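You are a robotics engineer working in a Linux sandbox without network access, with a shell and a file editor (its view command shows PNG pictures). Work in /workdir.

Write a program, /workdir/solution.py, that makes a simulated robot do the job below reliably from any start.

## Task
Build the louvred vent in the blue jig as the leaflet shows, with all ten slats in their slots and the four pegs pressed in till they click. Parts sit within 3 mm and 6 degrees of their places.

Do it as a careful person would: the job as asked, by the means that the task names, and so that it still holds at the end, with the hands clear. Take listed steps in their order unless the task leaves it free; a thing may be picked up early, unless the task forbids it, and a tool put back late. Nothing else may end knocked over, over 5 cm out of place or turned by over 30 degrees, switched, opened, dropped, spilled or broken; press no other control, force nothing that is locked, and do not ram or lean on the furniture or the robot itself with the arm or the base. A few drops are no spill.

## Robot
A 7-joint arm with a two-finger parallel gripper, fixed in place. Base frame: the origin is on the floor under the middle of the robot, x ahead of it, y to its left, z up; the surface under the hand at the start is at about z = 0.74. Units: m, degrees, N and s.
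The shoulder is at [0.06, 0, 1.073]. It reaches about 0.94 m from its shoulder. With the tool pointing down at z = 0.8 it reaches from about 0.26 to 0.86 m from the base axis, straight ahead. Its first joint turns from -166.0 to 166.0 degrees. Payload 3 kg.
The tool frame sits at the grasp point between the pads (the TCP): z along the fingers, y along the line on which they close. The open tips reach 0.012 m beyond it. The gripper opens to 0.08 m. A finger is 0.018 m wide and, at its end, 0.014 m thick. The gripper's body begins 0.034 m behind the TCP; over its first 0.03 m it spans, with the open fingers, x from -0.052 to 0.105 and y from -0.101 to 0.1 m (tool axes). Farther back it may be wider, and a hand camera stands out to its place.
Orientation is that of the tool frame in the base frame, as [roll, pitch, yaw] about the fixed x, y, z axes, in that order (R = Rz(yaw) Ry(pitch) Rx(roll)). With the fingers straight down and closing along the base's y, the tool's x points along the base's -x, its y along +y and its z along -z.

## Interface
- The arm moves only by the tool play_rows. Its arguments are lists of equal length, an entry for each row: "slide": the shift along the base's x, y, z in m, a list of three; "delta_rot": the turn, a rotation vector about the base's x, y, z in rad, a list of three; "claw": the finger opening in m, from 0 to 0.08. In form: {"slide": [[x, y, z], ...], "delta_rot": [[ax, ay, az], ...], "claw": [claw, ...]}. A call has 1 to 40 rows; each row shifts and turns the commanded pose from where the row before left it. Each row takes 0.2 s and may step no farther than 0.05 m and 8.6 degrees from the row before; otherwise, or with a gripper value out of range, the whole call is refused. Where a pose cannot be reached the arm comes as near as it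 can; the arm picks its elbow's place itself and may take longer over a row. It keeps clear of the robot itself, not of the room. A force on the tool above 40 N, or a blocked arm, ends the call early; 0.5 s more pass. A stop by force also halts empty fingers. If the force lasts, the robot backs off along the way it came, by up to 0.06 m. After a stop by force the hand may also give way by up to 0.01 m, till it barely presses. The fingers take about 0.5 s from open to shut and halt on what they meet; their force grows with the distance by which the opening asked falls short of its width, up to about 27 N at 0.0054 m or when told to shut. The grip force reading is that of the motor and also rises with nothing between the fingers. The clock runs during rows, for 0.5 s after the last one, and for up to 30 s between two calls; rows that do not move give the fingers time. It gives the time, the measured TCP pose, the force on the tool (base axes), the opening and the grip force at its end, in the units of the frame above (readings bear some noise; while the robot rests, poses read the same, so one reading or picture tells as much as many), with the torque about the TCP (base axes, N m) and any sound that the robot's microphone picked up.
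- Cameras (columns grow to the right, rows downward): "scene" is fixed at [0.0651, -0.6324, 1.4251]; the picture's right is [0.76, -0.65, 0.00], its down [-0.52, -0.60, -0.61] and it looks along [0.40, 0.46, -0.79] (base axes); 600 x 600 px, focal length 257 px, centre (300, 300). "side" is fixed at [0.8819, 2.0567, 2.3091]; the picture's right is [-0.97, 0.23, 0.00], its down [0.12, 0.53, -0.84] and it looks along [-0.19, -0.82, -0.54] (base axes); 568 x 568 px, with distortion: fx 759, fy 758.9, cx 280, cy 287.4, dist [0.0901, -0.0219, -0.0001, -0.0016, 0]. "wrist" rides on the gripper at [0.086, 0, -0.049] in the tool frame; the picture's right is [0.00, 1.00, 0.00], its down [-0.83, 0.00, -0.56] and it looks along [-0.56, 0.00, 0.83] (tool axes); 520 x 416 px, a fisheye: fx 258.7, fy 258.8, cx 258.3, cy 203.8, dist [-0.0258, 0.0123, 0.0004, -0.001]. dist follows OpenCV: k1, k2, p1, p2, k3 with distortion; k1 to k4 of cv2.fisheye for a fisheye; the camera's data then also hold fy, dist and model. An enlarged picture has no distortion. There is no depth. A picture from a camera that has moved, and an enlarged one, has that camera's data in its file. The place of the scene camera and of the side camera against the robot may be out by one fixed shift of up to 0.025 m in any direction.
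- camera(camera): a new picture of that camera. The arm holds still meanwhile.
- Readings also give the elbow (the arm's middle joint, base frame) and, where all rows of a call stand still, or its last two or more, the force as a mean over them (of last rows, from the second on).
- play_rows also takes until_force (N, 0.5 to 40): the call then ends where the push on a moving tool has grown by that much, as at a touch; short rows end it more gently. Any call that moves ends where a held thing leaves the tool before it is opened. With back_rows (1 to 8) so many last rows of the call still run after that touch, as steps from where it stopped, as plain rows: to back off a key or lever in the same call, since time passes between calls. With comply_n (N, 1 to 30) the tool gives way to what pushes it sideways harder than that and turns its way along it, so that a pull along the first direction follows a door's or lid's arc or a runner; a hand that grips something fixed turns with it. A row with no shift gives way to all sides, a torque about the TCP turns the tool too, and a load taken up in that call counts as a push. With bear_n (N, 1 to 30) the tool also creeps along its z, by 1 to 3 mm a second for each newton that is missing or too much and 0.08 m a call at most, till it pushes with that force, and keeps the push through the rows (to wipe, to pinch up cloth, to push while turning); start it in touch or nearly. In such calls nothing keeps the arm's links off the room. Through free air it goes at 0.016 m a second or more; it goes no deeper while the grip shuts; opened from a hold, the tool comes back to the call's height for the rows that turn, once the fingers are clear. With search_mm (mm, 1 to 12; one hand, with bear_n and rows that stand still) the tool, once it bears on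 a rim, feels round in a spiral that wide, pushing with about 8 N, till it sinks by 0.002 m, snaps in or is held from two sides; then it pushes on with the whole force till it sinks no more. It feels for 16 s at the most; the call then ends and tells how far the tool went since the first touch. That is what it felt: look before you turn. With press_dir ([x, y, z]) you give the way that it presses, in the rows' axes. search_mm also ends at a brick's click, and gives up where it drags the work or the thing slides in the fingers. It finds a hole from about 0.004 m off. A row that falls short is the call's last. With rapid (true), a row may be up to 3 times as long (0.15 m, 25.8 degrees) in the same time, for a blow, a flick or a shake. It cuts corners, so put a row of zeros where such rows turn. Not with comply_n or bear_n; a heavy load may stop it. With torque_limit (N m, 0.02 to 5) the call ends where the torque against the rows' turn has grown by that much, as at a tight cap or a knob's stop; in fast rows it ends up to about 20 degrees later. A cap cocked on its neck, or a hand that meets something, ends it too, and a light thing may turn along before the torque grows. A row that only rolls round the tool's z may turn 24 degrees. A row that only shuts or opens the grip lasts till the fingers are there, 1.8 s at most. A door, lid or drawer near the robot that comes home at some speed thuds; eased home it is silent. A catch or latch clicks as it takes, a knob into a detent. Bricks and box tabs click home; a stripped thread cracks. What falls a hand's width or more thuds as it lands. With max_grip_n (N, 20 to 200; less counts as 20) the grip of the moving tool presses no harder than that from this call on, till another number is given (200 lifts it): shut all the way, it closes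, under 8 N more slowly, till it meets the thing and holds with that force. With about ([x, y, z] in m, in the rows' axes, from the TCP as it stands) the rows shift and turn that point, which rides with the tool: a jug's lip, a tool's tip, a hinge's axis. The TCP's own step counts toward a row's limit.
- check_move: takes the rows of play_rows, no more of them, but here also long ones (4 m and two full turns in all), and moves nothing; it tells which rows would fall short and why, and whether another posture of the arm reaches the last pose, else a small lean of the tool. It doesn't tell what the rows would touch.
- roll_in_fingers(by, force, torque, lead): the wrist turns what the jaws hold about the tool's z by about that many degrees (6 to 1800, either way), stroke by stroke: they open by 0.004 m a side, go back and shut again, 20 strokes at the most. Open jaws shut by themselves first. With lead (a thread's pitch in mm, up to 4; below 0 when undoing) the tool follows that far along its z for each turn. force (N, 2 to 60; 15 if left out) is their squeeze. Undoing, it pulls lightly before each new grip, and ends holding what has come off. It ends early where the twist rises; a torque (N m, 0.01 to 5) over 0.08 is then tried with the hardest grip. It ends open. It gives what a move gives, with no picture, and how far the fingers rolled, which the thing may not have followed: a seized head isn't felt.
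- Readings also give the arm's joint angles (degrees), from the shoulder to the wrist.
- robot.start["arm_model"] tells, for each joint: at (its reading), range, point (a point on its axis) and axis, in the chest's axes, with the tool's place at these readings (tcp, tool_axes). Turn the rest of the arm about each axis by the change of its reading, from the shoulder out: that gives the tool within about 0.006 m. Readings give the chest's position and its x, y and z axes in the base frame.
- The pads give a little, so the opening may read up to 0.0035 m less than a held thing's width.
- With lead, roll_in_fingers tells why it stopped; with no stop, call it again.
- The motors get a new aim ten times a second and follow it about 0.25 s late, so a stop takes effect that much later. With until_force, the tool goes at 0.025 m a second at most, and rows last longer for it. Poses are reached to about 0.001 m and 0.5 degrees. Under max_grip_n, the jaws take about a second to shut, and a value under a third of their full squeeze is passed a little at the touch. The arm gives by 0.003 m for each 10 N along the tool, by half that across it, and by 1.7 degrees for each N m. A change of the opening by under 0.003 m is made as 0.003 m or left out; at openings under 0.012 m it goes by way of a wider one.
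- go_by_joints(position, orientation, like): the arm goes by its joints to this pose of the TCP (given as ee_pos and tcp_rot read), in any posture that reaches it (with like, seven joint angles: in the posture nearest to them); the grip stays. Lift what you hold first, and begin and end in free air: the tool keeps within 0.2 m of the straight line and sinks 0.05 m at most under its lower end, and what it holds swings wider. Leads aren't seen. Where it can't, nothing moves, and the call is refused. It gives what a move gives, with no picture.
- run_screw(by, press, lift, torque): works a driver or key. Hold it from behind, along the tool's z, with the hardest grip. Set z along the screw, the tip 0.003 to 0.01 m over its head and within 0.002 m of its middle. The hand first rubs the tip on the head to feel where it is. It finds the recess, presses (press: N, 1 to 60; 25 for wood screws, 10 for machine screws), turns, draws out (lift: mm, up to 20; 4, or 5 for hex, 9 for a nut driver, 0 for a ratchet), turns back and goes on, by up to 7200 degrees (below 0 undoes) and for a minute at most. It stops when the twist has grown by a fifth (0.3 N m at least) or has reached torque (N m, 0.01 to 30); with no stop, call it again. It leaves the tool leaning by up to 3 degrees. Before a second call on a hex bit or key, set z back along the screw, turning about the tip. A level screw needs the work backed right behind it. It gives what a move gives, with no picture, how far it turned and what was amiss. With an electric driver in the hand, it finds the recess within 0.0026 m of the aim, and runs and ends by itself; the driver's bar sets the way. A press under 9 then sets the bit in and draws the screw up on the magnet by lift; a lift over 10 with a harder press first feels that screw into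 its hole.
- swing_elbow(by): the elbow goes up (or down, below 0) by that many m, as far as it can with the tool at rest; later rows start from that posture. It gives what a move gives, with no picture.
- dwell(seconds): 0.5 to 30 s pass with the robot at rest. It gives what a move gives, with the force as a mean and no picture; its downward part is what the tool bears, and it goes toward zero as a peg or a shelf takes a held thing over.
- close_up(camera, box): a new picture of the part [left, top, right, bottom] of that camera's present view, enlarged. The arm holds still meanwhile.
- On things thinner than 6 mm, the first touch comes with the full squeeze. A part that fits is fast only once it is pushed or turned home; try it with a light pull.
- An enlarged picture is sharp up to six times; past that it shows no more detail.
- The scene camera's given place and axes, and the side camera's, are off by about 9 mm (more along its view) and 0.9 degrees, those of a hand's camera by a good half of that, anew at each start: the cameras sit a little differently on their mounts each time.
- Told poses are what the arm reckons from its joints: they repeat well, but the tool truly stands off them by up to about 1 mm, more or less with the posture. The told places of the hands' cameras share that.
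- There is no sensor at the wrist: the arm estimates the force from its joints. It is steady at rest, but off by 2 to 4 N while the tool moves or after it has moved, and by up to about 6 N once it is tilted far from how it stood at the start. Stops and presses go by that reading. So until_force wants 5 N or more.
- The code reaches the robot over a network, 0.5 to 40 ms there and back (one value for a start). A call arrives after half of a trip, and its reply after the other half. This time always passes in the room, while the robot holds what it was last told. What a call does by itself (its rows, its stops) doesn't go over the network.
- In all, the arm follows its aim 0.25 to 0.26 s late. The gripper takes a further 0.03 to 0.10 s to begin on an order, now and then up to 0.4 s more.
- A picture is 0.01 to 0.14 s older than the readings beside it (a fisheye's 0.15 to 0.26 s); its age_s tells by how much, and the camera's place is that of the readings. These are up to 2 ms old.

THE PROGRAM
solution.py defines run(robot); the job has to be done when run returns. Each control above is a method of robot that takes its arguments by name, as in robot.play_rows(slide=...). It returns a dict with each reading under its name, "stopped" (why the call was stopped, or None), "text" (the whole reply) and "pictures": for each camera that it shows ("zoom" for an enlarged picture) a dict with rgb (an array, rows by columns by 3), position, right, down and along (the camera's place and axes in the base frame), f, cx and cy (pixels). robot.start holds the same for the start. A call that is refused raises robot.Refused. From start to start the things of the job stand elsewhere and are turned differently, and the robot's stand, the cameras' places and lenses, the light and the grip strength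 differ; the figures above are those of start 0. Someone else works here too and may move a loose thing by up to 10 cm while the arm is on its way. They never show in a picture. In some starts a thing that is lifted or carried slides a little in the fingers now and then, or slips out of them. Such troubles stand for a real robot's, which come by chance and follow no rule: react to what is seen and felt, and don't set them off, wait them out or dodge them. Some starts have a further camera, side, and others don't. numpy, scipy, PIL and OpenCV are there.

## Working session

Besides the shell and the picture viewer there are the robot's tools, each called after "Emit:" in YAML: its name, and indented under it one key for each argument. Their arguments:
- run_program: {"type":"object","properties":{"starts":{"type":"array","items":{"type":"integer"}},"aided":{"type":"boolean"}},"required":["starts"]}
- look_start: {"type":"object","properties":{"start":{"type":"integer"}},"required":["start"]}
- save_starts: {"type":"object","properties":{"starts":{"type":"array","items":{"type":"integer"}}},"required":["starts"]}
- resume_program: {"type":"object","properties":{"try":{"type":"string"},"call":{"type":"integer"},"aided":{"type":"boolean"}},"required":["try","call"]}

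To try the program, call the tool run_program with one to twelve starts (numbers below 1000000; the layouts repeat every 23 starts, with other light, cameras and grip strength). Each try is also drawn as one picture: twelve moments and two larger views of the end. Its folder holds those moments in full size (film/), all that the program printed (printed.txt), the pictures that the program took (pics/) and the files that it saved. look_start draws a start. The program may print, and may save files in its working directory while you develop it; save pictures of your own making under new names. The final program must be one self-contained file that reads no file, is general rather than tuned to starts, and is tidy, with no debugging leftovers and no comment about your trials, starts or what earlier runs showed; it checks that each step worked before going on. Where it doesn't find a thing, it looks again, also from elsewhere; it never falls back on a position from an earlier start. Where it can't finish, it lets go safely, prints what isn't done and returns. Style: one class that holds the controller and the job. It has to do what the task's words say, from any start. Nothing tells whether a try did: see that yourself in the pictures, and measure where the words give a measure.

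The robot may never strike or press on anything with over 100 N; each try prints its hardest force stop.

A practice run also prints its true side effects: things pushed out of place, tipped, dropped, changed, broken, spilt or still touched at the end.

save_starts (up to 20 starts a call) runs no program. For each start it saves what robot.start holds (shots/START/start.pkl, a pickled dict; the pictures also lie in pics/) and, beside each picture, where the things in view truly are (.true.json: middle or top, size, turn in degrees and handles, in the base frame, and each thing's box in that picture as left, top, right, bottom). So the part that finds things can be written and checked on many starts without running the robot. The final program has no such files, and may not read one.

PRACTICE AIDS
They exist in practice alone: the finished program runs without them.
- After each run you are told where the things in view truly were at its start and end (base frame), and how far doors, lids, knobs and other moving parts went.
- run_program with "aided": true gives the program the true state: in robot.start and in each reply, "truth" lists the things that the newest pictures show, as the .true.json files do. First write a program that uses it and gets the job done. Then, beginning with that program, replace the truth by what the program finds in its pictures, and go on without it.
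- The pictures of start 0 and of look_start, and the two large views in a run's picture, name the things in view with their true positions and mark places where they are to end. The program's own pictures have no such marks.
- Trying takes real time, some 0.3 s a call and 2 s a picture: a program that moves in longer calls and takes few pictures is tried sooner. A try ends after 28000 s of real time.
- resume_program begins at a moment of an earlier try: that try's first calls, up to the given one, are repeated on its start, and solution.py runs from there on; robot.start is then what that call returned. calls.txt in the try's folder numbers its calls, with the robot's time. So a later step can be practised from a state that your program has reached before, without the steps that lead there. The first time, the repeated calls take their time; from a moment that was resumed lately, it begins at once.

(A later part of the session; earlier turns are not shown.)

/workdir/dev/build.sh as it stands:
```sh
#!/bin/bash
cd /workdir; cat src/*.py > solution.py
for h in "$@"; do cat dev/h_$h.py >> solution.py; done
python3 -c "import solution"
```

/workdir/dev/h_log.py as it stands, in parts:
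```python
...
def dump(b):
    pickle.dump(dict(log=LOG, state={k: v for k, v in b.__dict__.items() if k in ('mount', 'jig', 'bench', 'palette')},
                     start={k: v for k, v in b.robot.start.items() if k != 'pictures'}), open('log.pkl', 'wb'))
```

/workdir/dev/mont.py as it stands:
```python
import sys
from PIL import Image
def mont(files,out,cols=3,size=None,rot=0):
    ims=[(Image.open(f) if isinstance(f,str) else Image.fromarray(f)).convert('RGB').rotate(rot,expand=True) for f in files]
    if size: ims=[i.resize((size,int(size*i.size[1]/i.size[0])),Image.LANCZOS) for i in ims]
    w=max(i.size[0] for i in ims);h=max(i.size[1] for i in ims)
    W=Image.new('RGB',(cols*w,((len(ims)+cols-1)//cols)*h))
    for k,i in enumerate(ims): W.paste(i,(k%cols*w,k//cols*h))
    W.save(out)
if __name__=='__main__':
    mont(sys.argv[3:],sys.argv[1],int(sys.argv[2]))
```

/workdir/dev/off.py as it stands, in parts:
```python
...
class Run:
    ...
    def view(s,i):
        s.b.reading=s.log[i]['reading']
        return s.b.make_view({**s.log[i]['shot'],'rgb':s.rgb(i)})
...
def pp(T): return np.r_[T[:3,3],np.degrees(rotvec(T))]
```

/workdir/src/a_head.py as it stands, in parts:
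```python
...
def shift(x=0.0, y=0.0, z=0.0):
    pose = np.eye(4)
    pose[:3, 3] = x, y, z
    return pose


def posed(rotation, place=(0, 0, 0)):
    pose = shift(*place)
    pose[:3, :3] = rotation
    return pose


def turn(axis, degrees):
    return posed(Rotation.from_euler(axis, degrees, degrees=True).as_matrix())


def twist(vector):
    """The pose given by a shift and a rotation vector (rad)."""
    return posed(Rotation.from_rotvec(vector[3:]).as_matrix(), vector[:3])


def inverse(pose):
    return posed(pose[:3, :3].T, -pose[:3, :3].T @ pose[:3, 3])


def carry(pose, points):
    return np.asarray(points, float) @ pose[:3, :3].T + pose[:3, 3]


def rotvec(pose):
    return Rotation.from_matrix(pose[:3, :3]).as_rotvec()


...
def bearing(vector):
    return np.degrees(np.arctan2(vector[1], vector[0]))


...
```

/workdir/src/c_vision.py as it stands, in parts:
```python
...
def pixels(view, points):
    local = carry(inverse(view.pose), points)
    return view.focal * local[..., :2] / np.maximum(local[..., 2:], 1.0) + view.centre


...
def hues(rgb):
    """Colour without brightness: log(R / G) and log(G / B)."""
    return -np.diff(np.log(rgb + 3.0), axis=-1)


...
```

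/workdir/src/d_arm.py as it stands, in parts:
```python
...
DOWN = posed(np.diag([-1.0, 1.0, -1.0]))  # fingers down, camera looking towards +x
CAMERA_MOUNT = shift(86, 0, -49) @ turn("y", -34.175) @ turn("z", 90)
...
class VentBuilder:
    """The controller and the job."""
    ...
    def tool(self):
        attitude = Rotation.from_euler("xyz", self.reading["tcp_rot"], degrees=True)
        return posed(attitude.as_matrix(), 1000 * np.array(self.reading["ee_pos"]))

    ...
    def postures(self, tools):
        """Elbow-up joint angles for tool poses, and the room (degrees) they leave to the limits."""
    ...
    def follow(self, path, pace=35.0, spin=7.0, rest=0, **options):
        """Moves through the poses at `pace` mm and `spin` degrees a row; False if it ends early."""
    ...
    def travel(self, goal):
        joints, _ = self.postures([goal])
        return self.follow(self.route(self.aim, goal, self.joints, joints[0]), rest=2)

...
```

View /tmp/a.png

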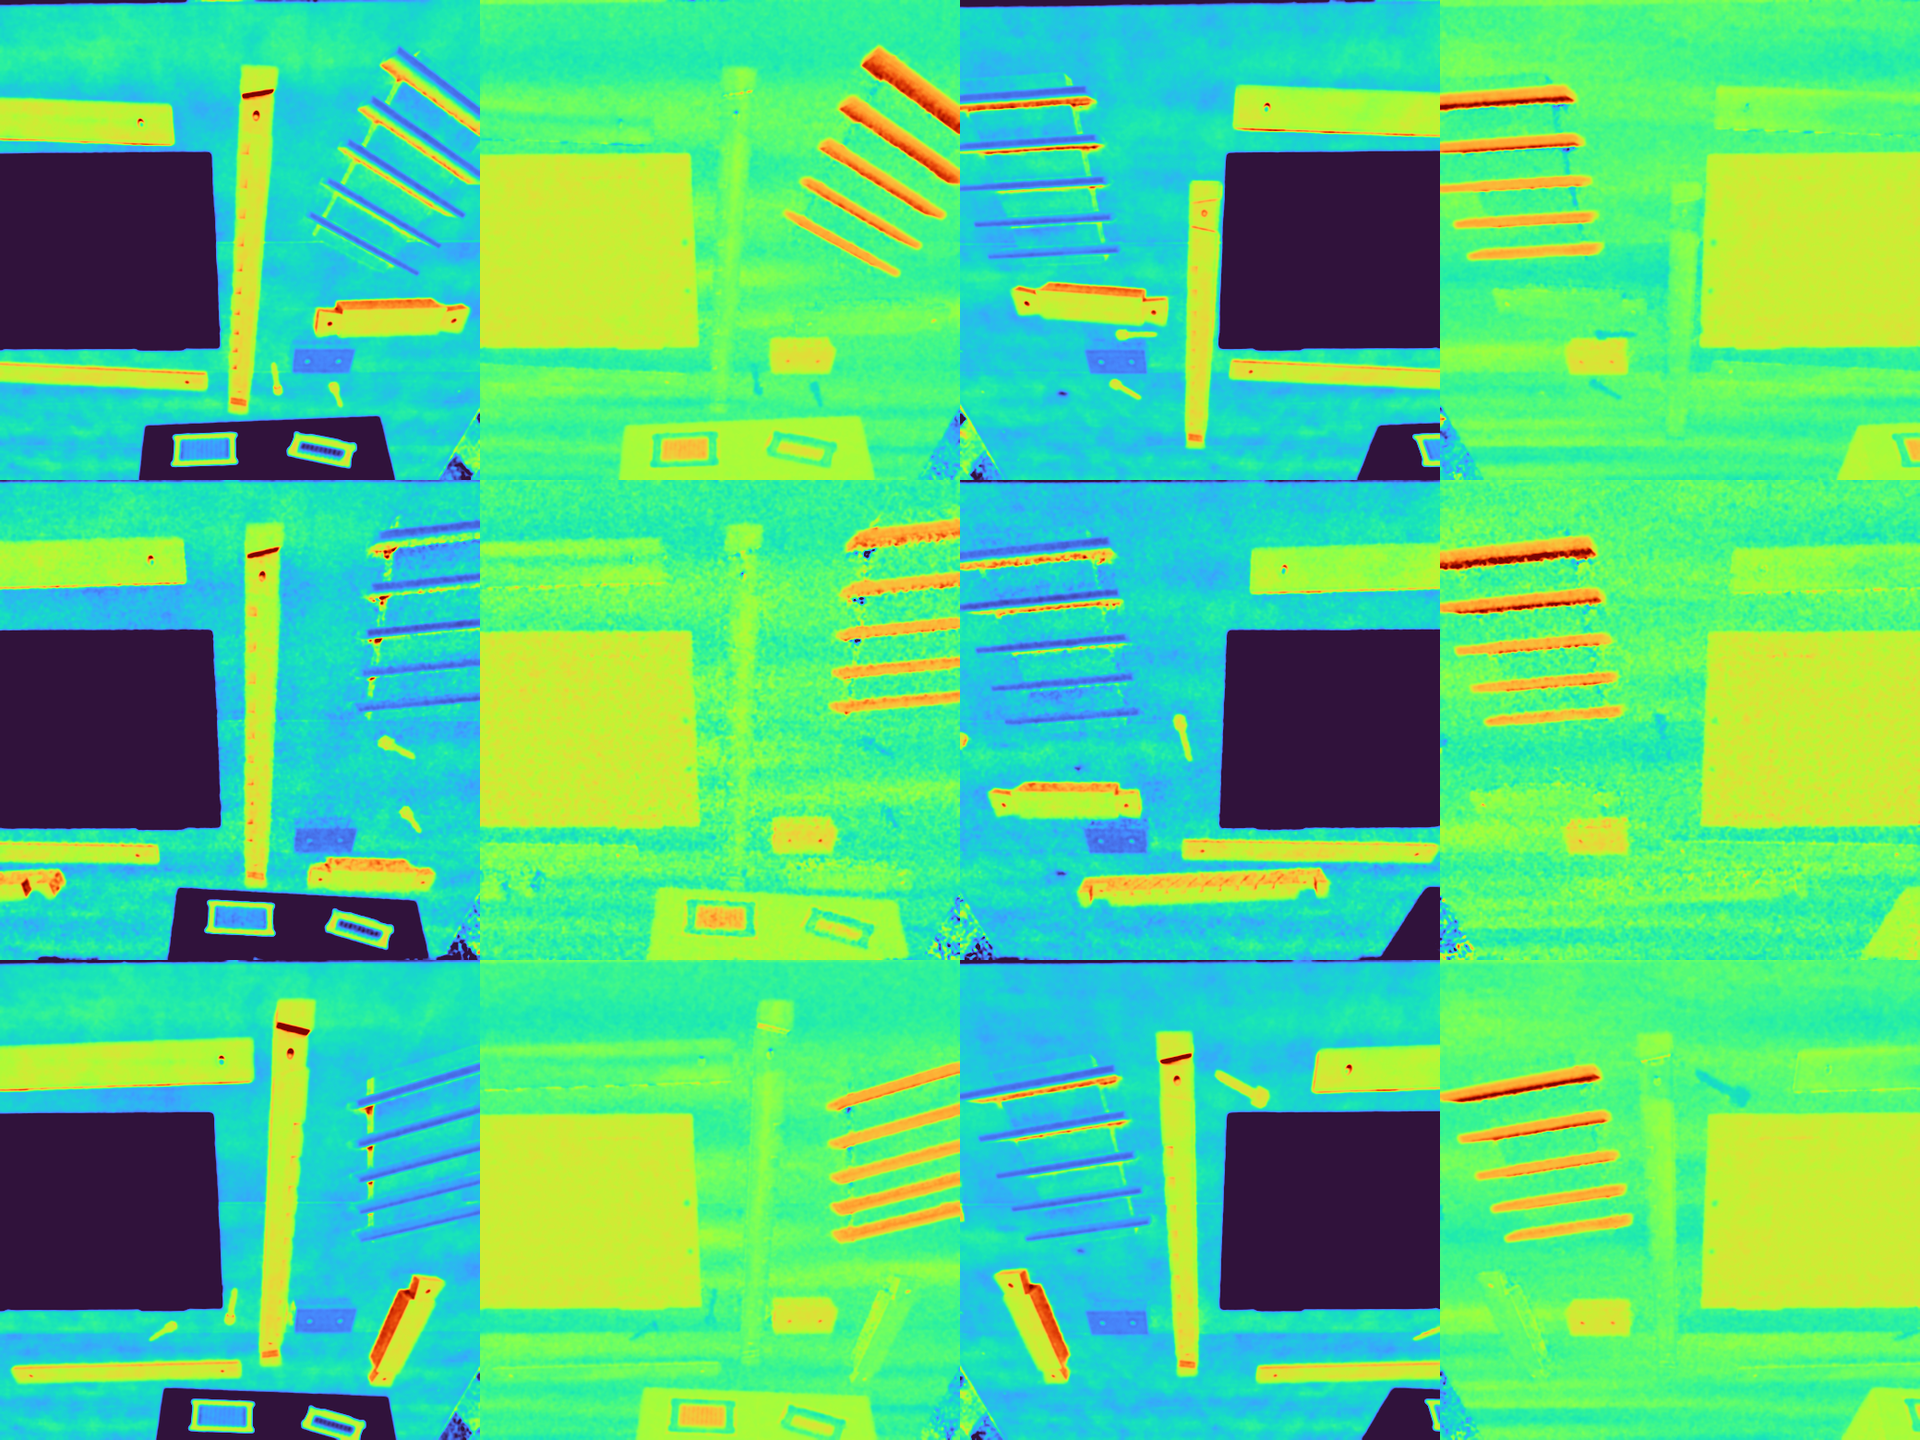

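```bash
cd /workdir; cat > dev/h_hand.py <<'E'
def run(robot):
    b = VentBuilder(robot)
    k=robot.start['pictures']['scene']; out=[]
    def szoom(pt,half):
        v=np.array([k['right'],k['down'],k['along']])@(np.array(pt)/1000-k['position'])
        u=k['f']*v[:2]/v[2]+[k['cx'],k['cy']]; h=max(20,k['f']*half/1000/v[2]); W=600
        p=robot.close_up(camera='scene',box=[int(x) for x in (max(0,u[0]-h),max(0,u[1]-h),min(W,u[0]+h),min(W,u[1]+h))])['pictures']['zoom']
        out.append((p,b.tool,b.width,b.joints))
    def err(T): return np.r_[b.tool[:3,3]-T[:3,3],np.degrees(rotvec(b.tool@inverse(T)))]
    cam=1000*np.array(k['position'])
    P=np.array([480,-130,1160.]); d=P-cam; az=bearing(d); el=np.degrees(np.arctan2(-d[2],np.hypot(*d[:2])))
    for op in (16,):
        b.opening=op
        for h in (90,-90,0,180):
            T=shift(*P)@turn('z',az)@turn('y',el)@turn('z',h)@DOWN
            print(b.travel(T),b.joints)
            szoom(carry(T,(0,0,-40)),125)
            if h in (90,180): szoom(carry(T,(0,0,-15)),55)
    szoom(carry(T,(0,0,-150)),260)
    pickle.dump(out,open('hand.pkl','wb'))
    # pose correction
    for P,h,ro in (((450,-200,860),0,0),((520,-100,860),90,0),((400,-300,880),0,35),((600,-400,860),180,0)):
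        T=shift(*P)@turn('z',h)@DOWN@turn('x',ro)
        b.travel(T); print('err',err(T),b.joints)
        b.follow([],rest=3); print('   rest',err(T))
        for i in range(3):
            e=err(T); A=posed((twist(np.r_[0,0,0,-np.radians(e[3:])])@b.aim)[:3,:3],b.aim[:3,3]-e[:3])
            b.follow([A],rest=1); print('   corr',err(T),np.array(b.reading['force']))
    q,_=b.postures([T]); print(q,b.joints)
    t=b.reading['t']
    b.reading=robot.go_by_joints(position=(T[:3,3]/1000).tolist(),orientation=Rotation.from_matrix(T[:3,:3]).as_euler('xyz',degrees=True).tolist(),like=q[0].tolist())
    print(b.joints,err(T),b.reading['t']-t,b.reading['text'][:200])
    b.follow([],rest=3); print('   rest',err(T),b.joints)
E
dev/build.sh log hand
```

```text
(no output)
```

Emit:
run_program:
  starts: [0]
  aided: true

```text
start 0: the program ran to its end; ended at 64 s after 33 calls; force stops 0; side effects: none; picture: runs/008_start0/film.png
truly, at the start (base frame, m): near louvre stile middle [0.467, 0.048, 0.76], turned 177.0 degrees; dovetailed rail middle [0.508, 0.239, 0.76], turned 1.0 degrees; cover strip middle [0.297, -0.226, 0.746], turned -92.0 degrees; louvre slat middle [0.293, 0.237, 0.77], turned 148.0 degrees; louvre slat middle [0.323, 0.223, 0.77], turned 148.0 degrees; louvre slat middle [0.353, 0.209, 0.77], turned 148.0 degrees; louvre slat middle [0.383, 0.195, 0.77], turned 148.0 degrees; louvre slat middle [0.413, 0.181, 0.77], turned 148.0 degrees; far louvre stile middle [0.55, -0.461, 0.76], turned -2.0 degrees; dovetailed rail middle [0.486, -0.599, 0.76], turned -5.0 degrees; cover strip middle [0.614, -0.212, 0.746], turned 87.0 degrees; louvre slat middle [0.287, -0.632, 0.77], turned 0.0 degrees; louvre slat middle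 [0.32, -0.631, 0.77], turned 0.0 degrees; louvre slat middle [0.352, -0.629, 0.77], turned 0.0 degrees; louvre slat middle [0.385, -0.628, 0.77], turned 0.0 degrees; louvre slat middle [0.418, -0.626, 0.77], turned 0.0 degrees
truly, at the end (base frame, m): near louvre stile middle [0.467, 0.048, 0.76], turned 177.0 degrees; dovetailed rail middle [0.508, 0.239, 0.76], turned 1.0 degrees; cover strip middle [0.297, -0.226, 0.746], turned -92.0 degrees; louvre slat middle [0.293, 0.237, 0.77], turned 148.0 degrees; louvre slat middle [0.323, 0.223, 0.77], turned 148.0 degrees; louvre slat middle [0.353, 0.209, 0.77], turned 148.0 degrees; louvre slat middle [0.383, 0.195, 0.77], turned 148.0 degrees; louvre slat middle [0.413, 0.181, 0.77], turned 148.0 degrees; far louvre stile middle [0.55, -0.461, 0.76], turned -2.0 degrees; dovetailed rail middle [0.486, -0.599, 0.76], turned -5.0 degrees; cover strip middle [0.614, -0.212, 0.746], turned 87.0 degrees; louvre slat middle [0.287, -0.632, 0.77], turned 0.0 degrees; louvre slat middle [0.32, -0.631, 0.77], turned 0.0 degrees; louvre slat middle [0.352, -0.629, 0.77], turned 0.0 degrees; louvre slat middle [0.385, -0.628, 0.77], turned 0.0 degrees; louvre slat middle [0.418, -0.626, 0.77], turned 0.0 degrees
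True [  18.4  -16.6  -24.1  120.9  -24.3   88.2 -140.5]
True [ -9.4 -15.2   0.7 121.6 -18.9  85.5  34.4]
True [  0.4 -15.3  -8.2 121.3 -20.5  86.3 -53.9]
True [-37.3 -17.1  25.2 122.  -12.7  83.5 118.7]
err [-0.1  0.2  1.   0.2 -0.3 -0.2] [-21.    5.3  -5.9 149.5   1.9  25.1 -28.4]
   rest [-0.1  0.2  1.1  0.2 -0.3 -0.2]
   corr [ 0.   0.4  0.1 -0.2  0.1 -0.2] [-2.4  0.5 -0.7]
   corr [-0.7 -0.5  0.  -0.2 -0.   0.3] [-0.8  0.4  0.4]
   corr [ 0.6 -0.4 -0.1  0.1  0.4 -0.2] [-1.5  0.5  0.9]
err [-0.4 -0.5  1.3 -0.  -0.  -0.1] [ -20.5    9.4    7.8  143.3   -2.7   27.4 -100.3]
   rest [-0.4 -0.6  1.4 -0.  -0.  -0.1]
   corr [ 0.1  0.2  0.3 -0.  -0.  -0.1] [-0.8 -0.1  1.1]
   corr [ 0.2  0.2 -0.4 -0.  -0.  -0.1] [-0.1 -0.9  0.1]
   corr [-0.2 -0.1  0.1 -0.  -0.  -0.1] [-1.4 -0.5 -0.8]
err [-1.1  0.   2.9 -0.1 -0.4 -0.1] [  1.6   3.9 -41.7 149.6 -82.1  23.8  37. ]
   rest [-1.1  0.1  2.8 -0.1 -0.4 -0.1]
   corr [ 0.2 -0.3 -1.1  0.3 -0.  -0.1] [-1.4  0.3  2.1]
   corr [ 0.8  0.   0.8 -0.1  0.3 -0.1] [-1.6 -1.5  1.2]
   corr [-0.3 -0.4 -0.5 -0.1 -0.1 -0.1] [-2.   0.6  1. ]
err [-0.7 -0.1  1.5  0.   0.3 -0.3] [ -82.7   56.1   58.    94.9  -53.7   61.2 -187.3]
   rest [-0.7 -0.1  1.6  0.   0.3 -0.3]
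   corr [ 0.  -0.5 -0.4 -0.3 -0.1  0.2] [-1.3  0.9 -0.3]
   corr [ 0.7  0.3 -0.5  0.4  0.   0.2] [-0.5 -0.1 -0.1]
   corr [-0.9  0.2  0.4 -0.3 -0.1 -0.3] [-1.2 -0.1 -1.9]
[[ -55.32   38.49   21.39   98.06  -18.13   46.87 -205.66]] [ -82.9   55.9   57.9   95.4  -54.    60.4 -187. ]
[ -55.6   38.7   21.8   97.8  -18.4   47.2 -205.7] [ 0.  -0.3  0.4  0.1  0.1  0.2] 1.7000000000000028 t: 63.1
ee_pos: [0.6, -0.4003, 0.8604]
tcp_rot: [-179.9, 0.1, 0.2]
force: [-1.2, -0.2, -1.1]
torque: [0.18, 0.09, -0.22]
gripper_width: 0.0158
grip_force: 0.0
joint angles: [-55.6, 38.7, 21.8, 97.8, -
   rest [-0.2 -0.2 -0.1 -0.   0.2  0.2] [ -55.7   38.7   21.8   97.8  -18.6   47.2 -205.6]
```

```bash
cd /workdir; cat > /tmp/h.py <<'E'
exec(open('/workdir/dev/off.py').read())
out=pickle.load(open('runs/008_start0/hand.pkl','rb'))
ims=[]
for i in (0,1,4,5,3,6):
    p,T,w,q=out[i]
    v=Item(pose=posed(np.array([p['right'],p['down'],p['along']]).T,1000*np.array(p['position'])),focal=p['f'],centre=np.array([p['cx'],p['cy']])-.5)
    im=np.clip(255*(p['rgb']/255.)**.6,0,255).astype(np.uint8).copy()
    ax=0 if i<3 else 1
    st=20 if i in (0,3,4) else (10 if i<6 else 50)
    for a in range(-300,301,st):
        for z in range(-400,21,st):
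            P=np.zeros(3);P[ax]=a;P[2]=z
            u=pixels(v,carry(T,P)); cv2.circle(im,tuple(int(x) for x in u.round()),3 if a==0==z else 1,(255,0,0) if (a%100==0 or z%100==0) else (0,255,0),-1)
    ims.append(im)
mont(ims,'/tmp/a.png',3)
E
python3 /tmp/h.py
```

```text
(no output)
```

View /tmp/a.png

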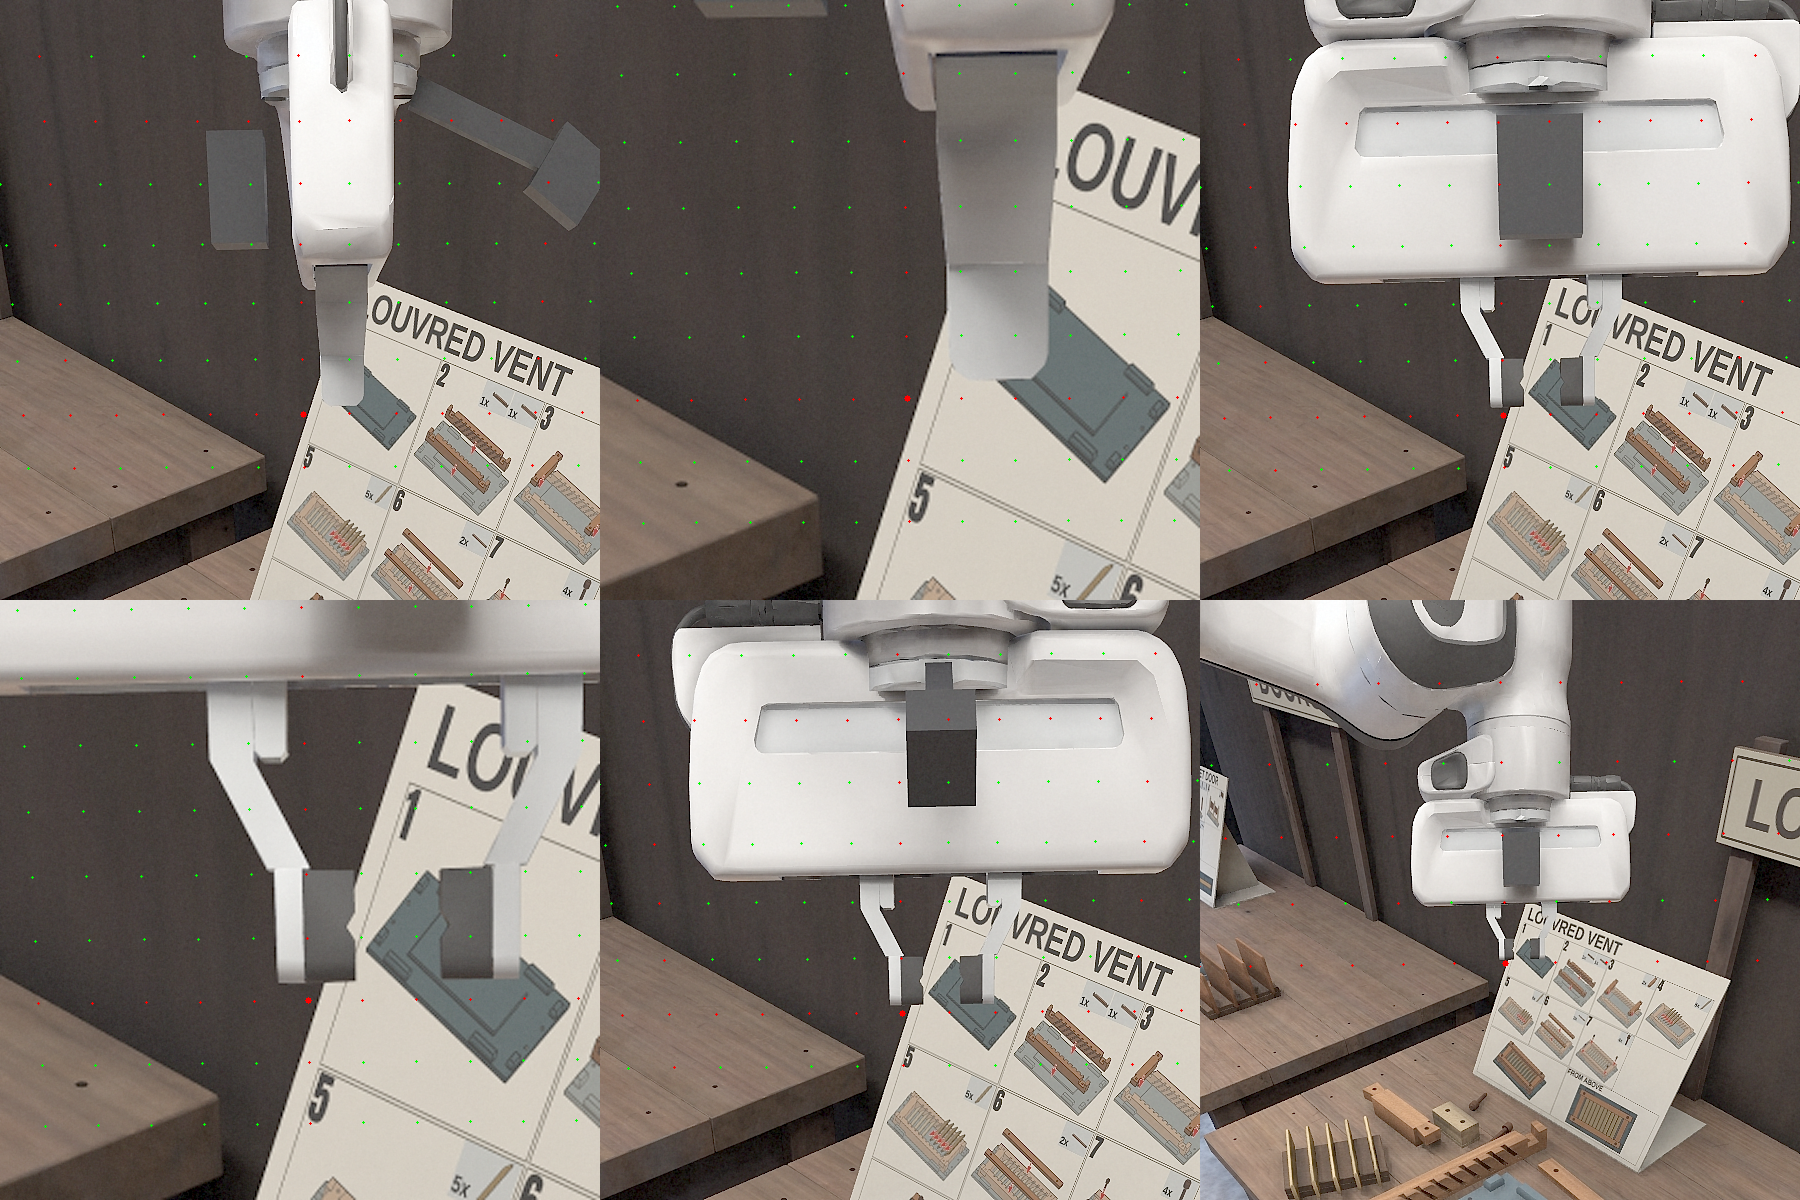

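```bash
cd /workdir
python3 - <<'E'
exec(open('/workdir/dev/off.py').read())
for s in (0,1,3,9,12):
    st=pickle.load(open(f'/workdir/shots/{s}/start.pkl','rb'))
    b=VentBuilder(Item(start=st)); w=st['pictures']['wrist']
    C=posed(np.array([w['right'],w['down'],w['along']]).T,1000*np.array(w['position']))
    print(pp(inverse(CAMERA_MOUNT)@inverse(b.tool)@C),w['f'],w['rgb'].shape,st['chest position'])
print(st['arm_model'])
r=Run('007_start1'); v=r.view(len(r.log)-4)
t=np.array([-.18+.41,-.03+.28]); d=hues(cv2.GaussianBlur(v.image,(0,0),1.5))-t
for n,(x,y) in dict(leaf=(330,460),leaf2=(200,500),table=(100,60),block=(352,395),peg=(422,285),peg2=(440,362)).items(): print(n,d[y,x],v.image[y,x])
E
```

```text
[-0.4  -1.18  1.38  0.   -0.04  0.02] 258.7 (416, 520, 3) [-0.0, -0.0001, 1.0728]
[-0.3  -1.2   1.24 -0.08 -0.03  0.  ] 258.7 (416, 520, 3) [-0.0001, -0.0002, 1.073]
[ 0.08 -0.43  1.52 -0.1  -0.1   0.03] 258.7 (416, 520, 3) [0.0, 0.0001, 1.0729]
[-0.53 -1.44  2.29 -0.14 -0.05  0.08] 258.7 (416, 520, 3) [0.0001, -0.0, 1.073]
[ 0.2  -0.73  1.44 -0.12  0.03 -0.01] 258.7 (416, 520, 3) [0.0002, -0.0002, 1.0729]
{'at': [-48.6, -26.28, -3.16, 155.59, -1.82, 50.66, -50.25], 'range': [[-164.0, 164.0], [-99.0, 99.0], [-164.0, 164.0], [6.0, 174.0], [-164.0, 164.0], [-33.0, 179.0], [-209.0, 119.0]], 'point': [[0.06, 0.0, 0.0], [0.06, 0.0, 0.0], [-0.0325, 0.105, 0.2833], [0.0129, 0.0466, 0.3198], [0.2341, -0.2238, 0.1402], [0.2341, -0.2238, 0.1402], [0.2903, -0.2915, 0.0332]], 'axis': [[0.0, 0.0, 1.0], [0.7502, 0.6613, 0.0], [-0.2928, 0.3322, 0.8966], [0.7817, 0.6232, 0.0244], [0.4942, -0.5951, -0.6338], [0.7692, 0.639, -0.0002], [-0.0001, -0.0003, -1.0]], 'slides': [False, False, False, False, False, False, False], 'tcp': [0.2903, -0.2916, -0.0668], 'tool_axes': [[-1.0, 0.0006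, 0.0001], [0.0006, 1.0, -0.0003], [-0.0001, -0.0003, -1.0]]}
leaf [-0.21 -0.13] [171.57 167.33 148.13]
leaf2 [-0.21 -0.13] [181.52 178.13 157.65]
table [0.04 0.  ] [106.57  80.79  61.68]
block [-0.07  0.07] [137.67 117.03  84.75]
peg [0.14 0.04] [79.96 53.58 39.73]
peg2 [0.14 0.08] [67.24 45.49 31.51]
```

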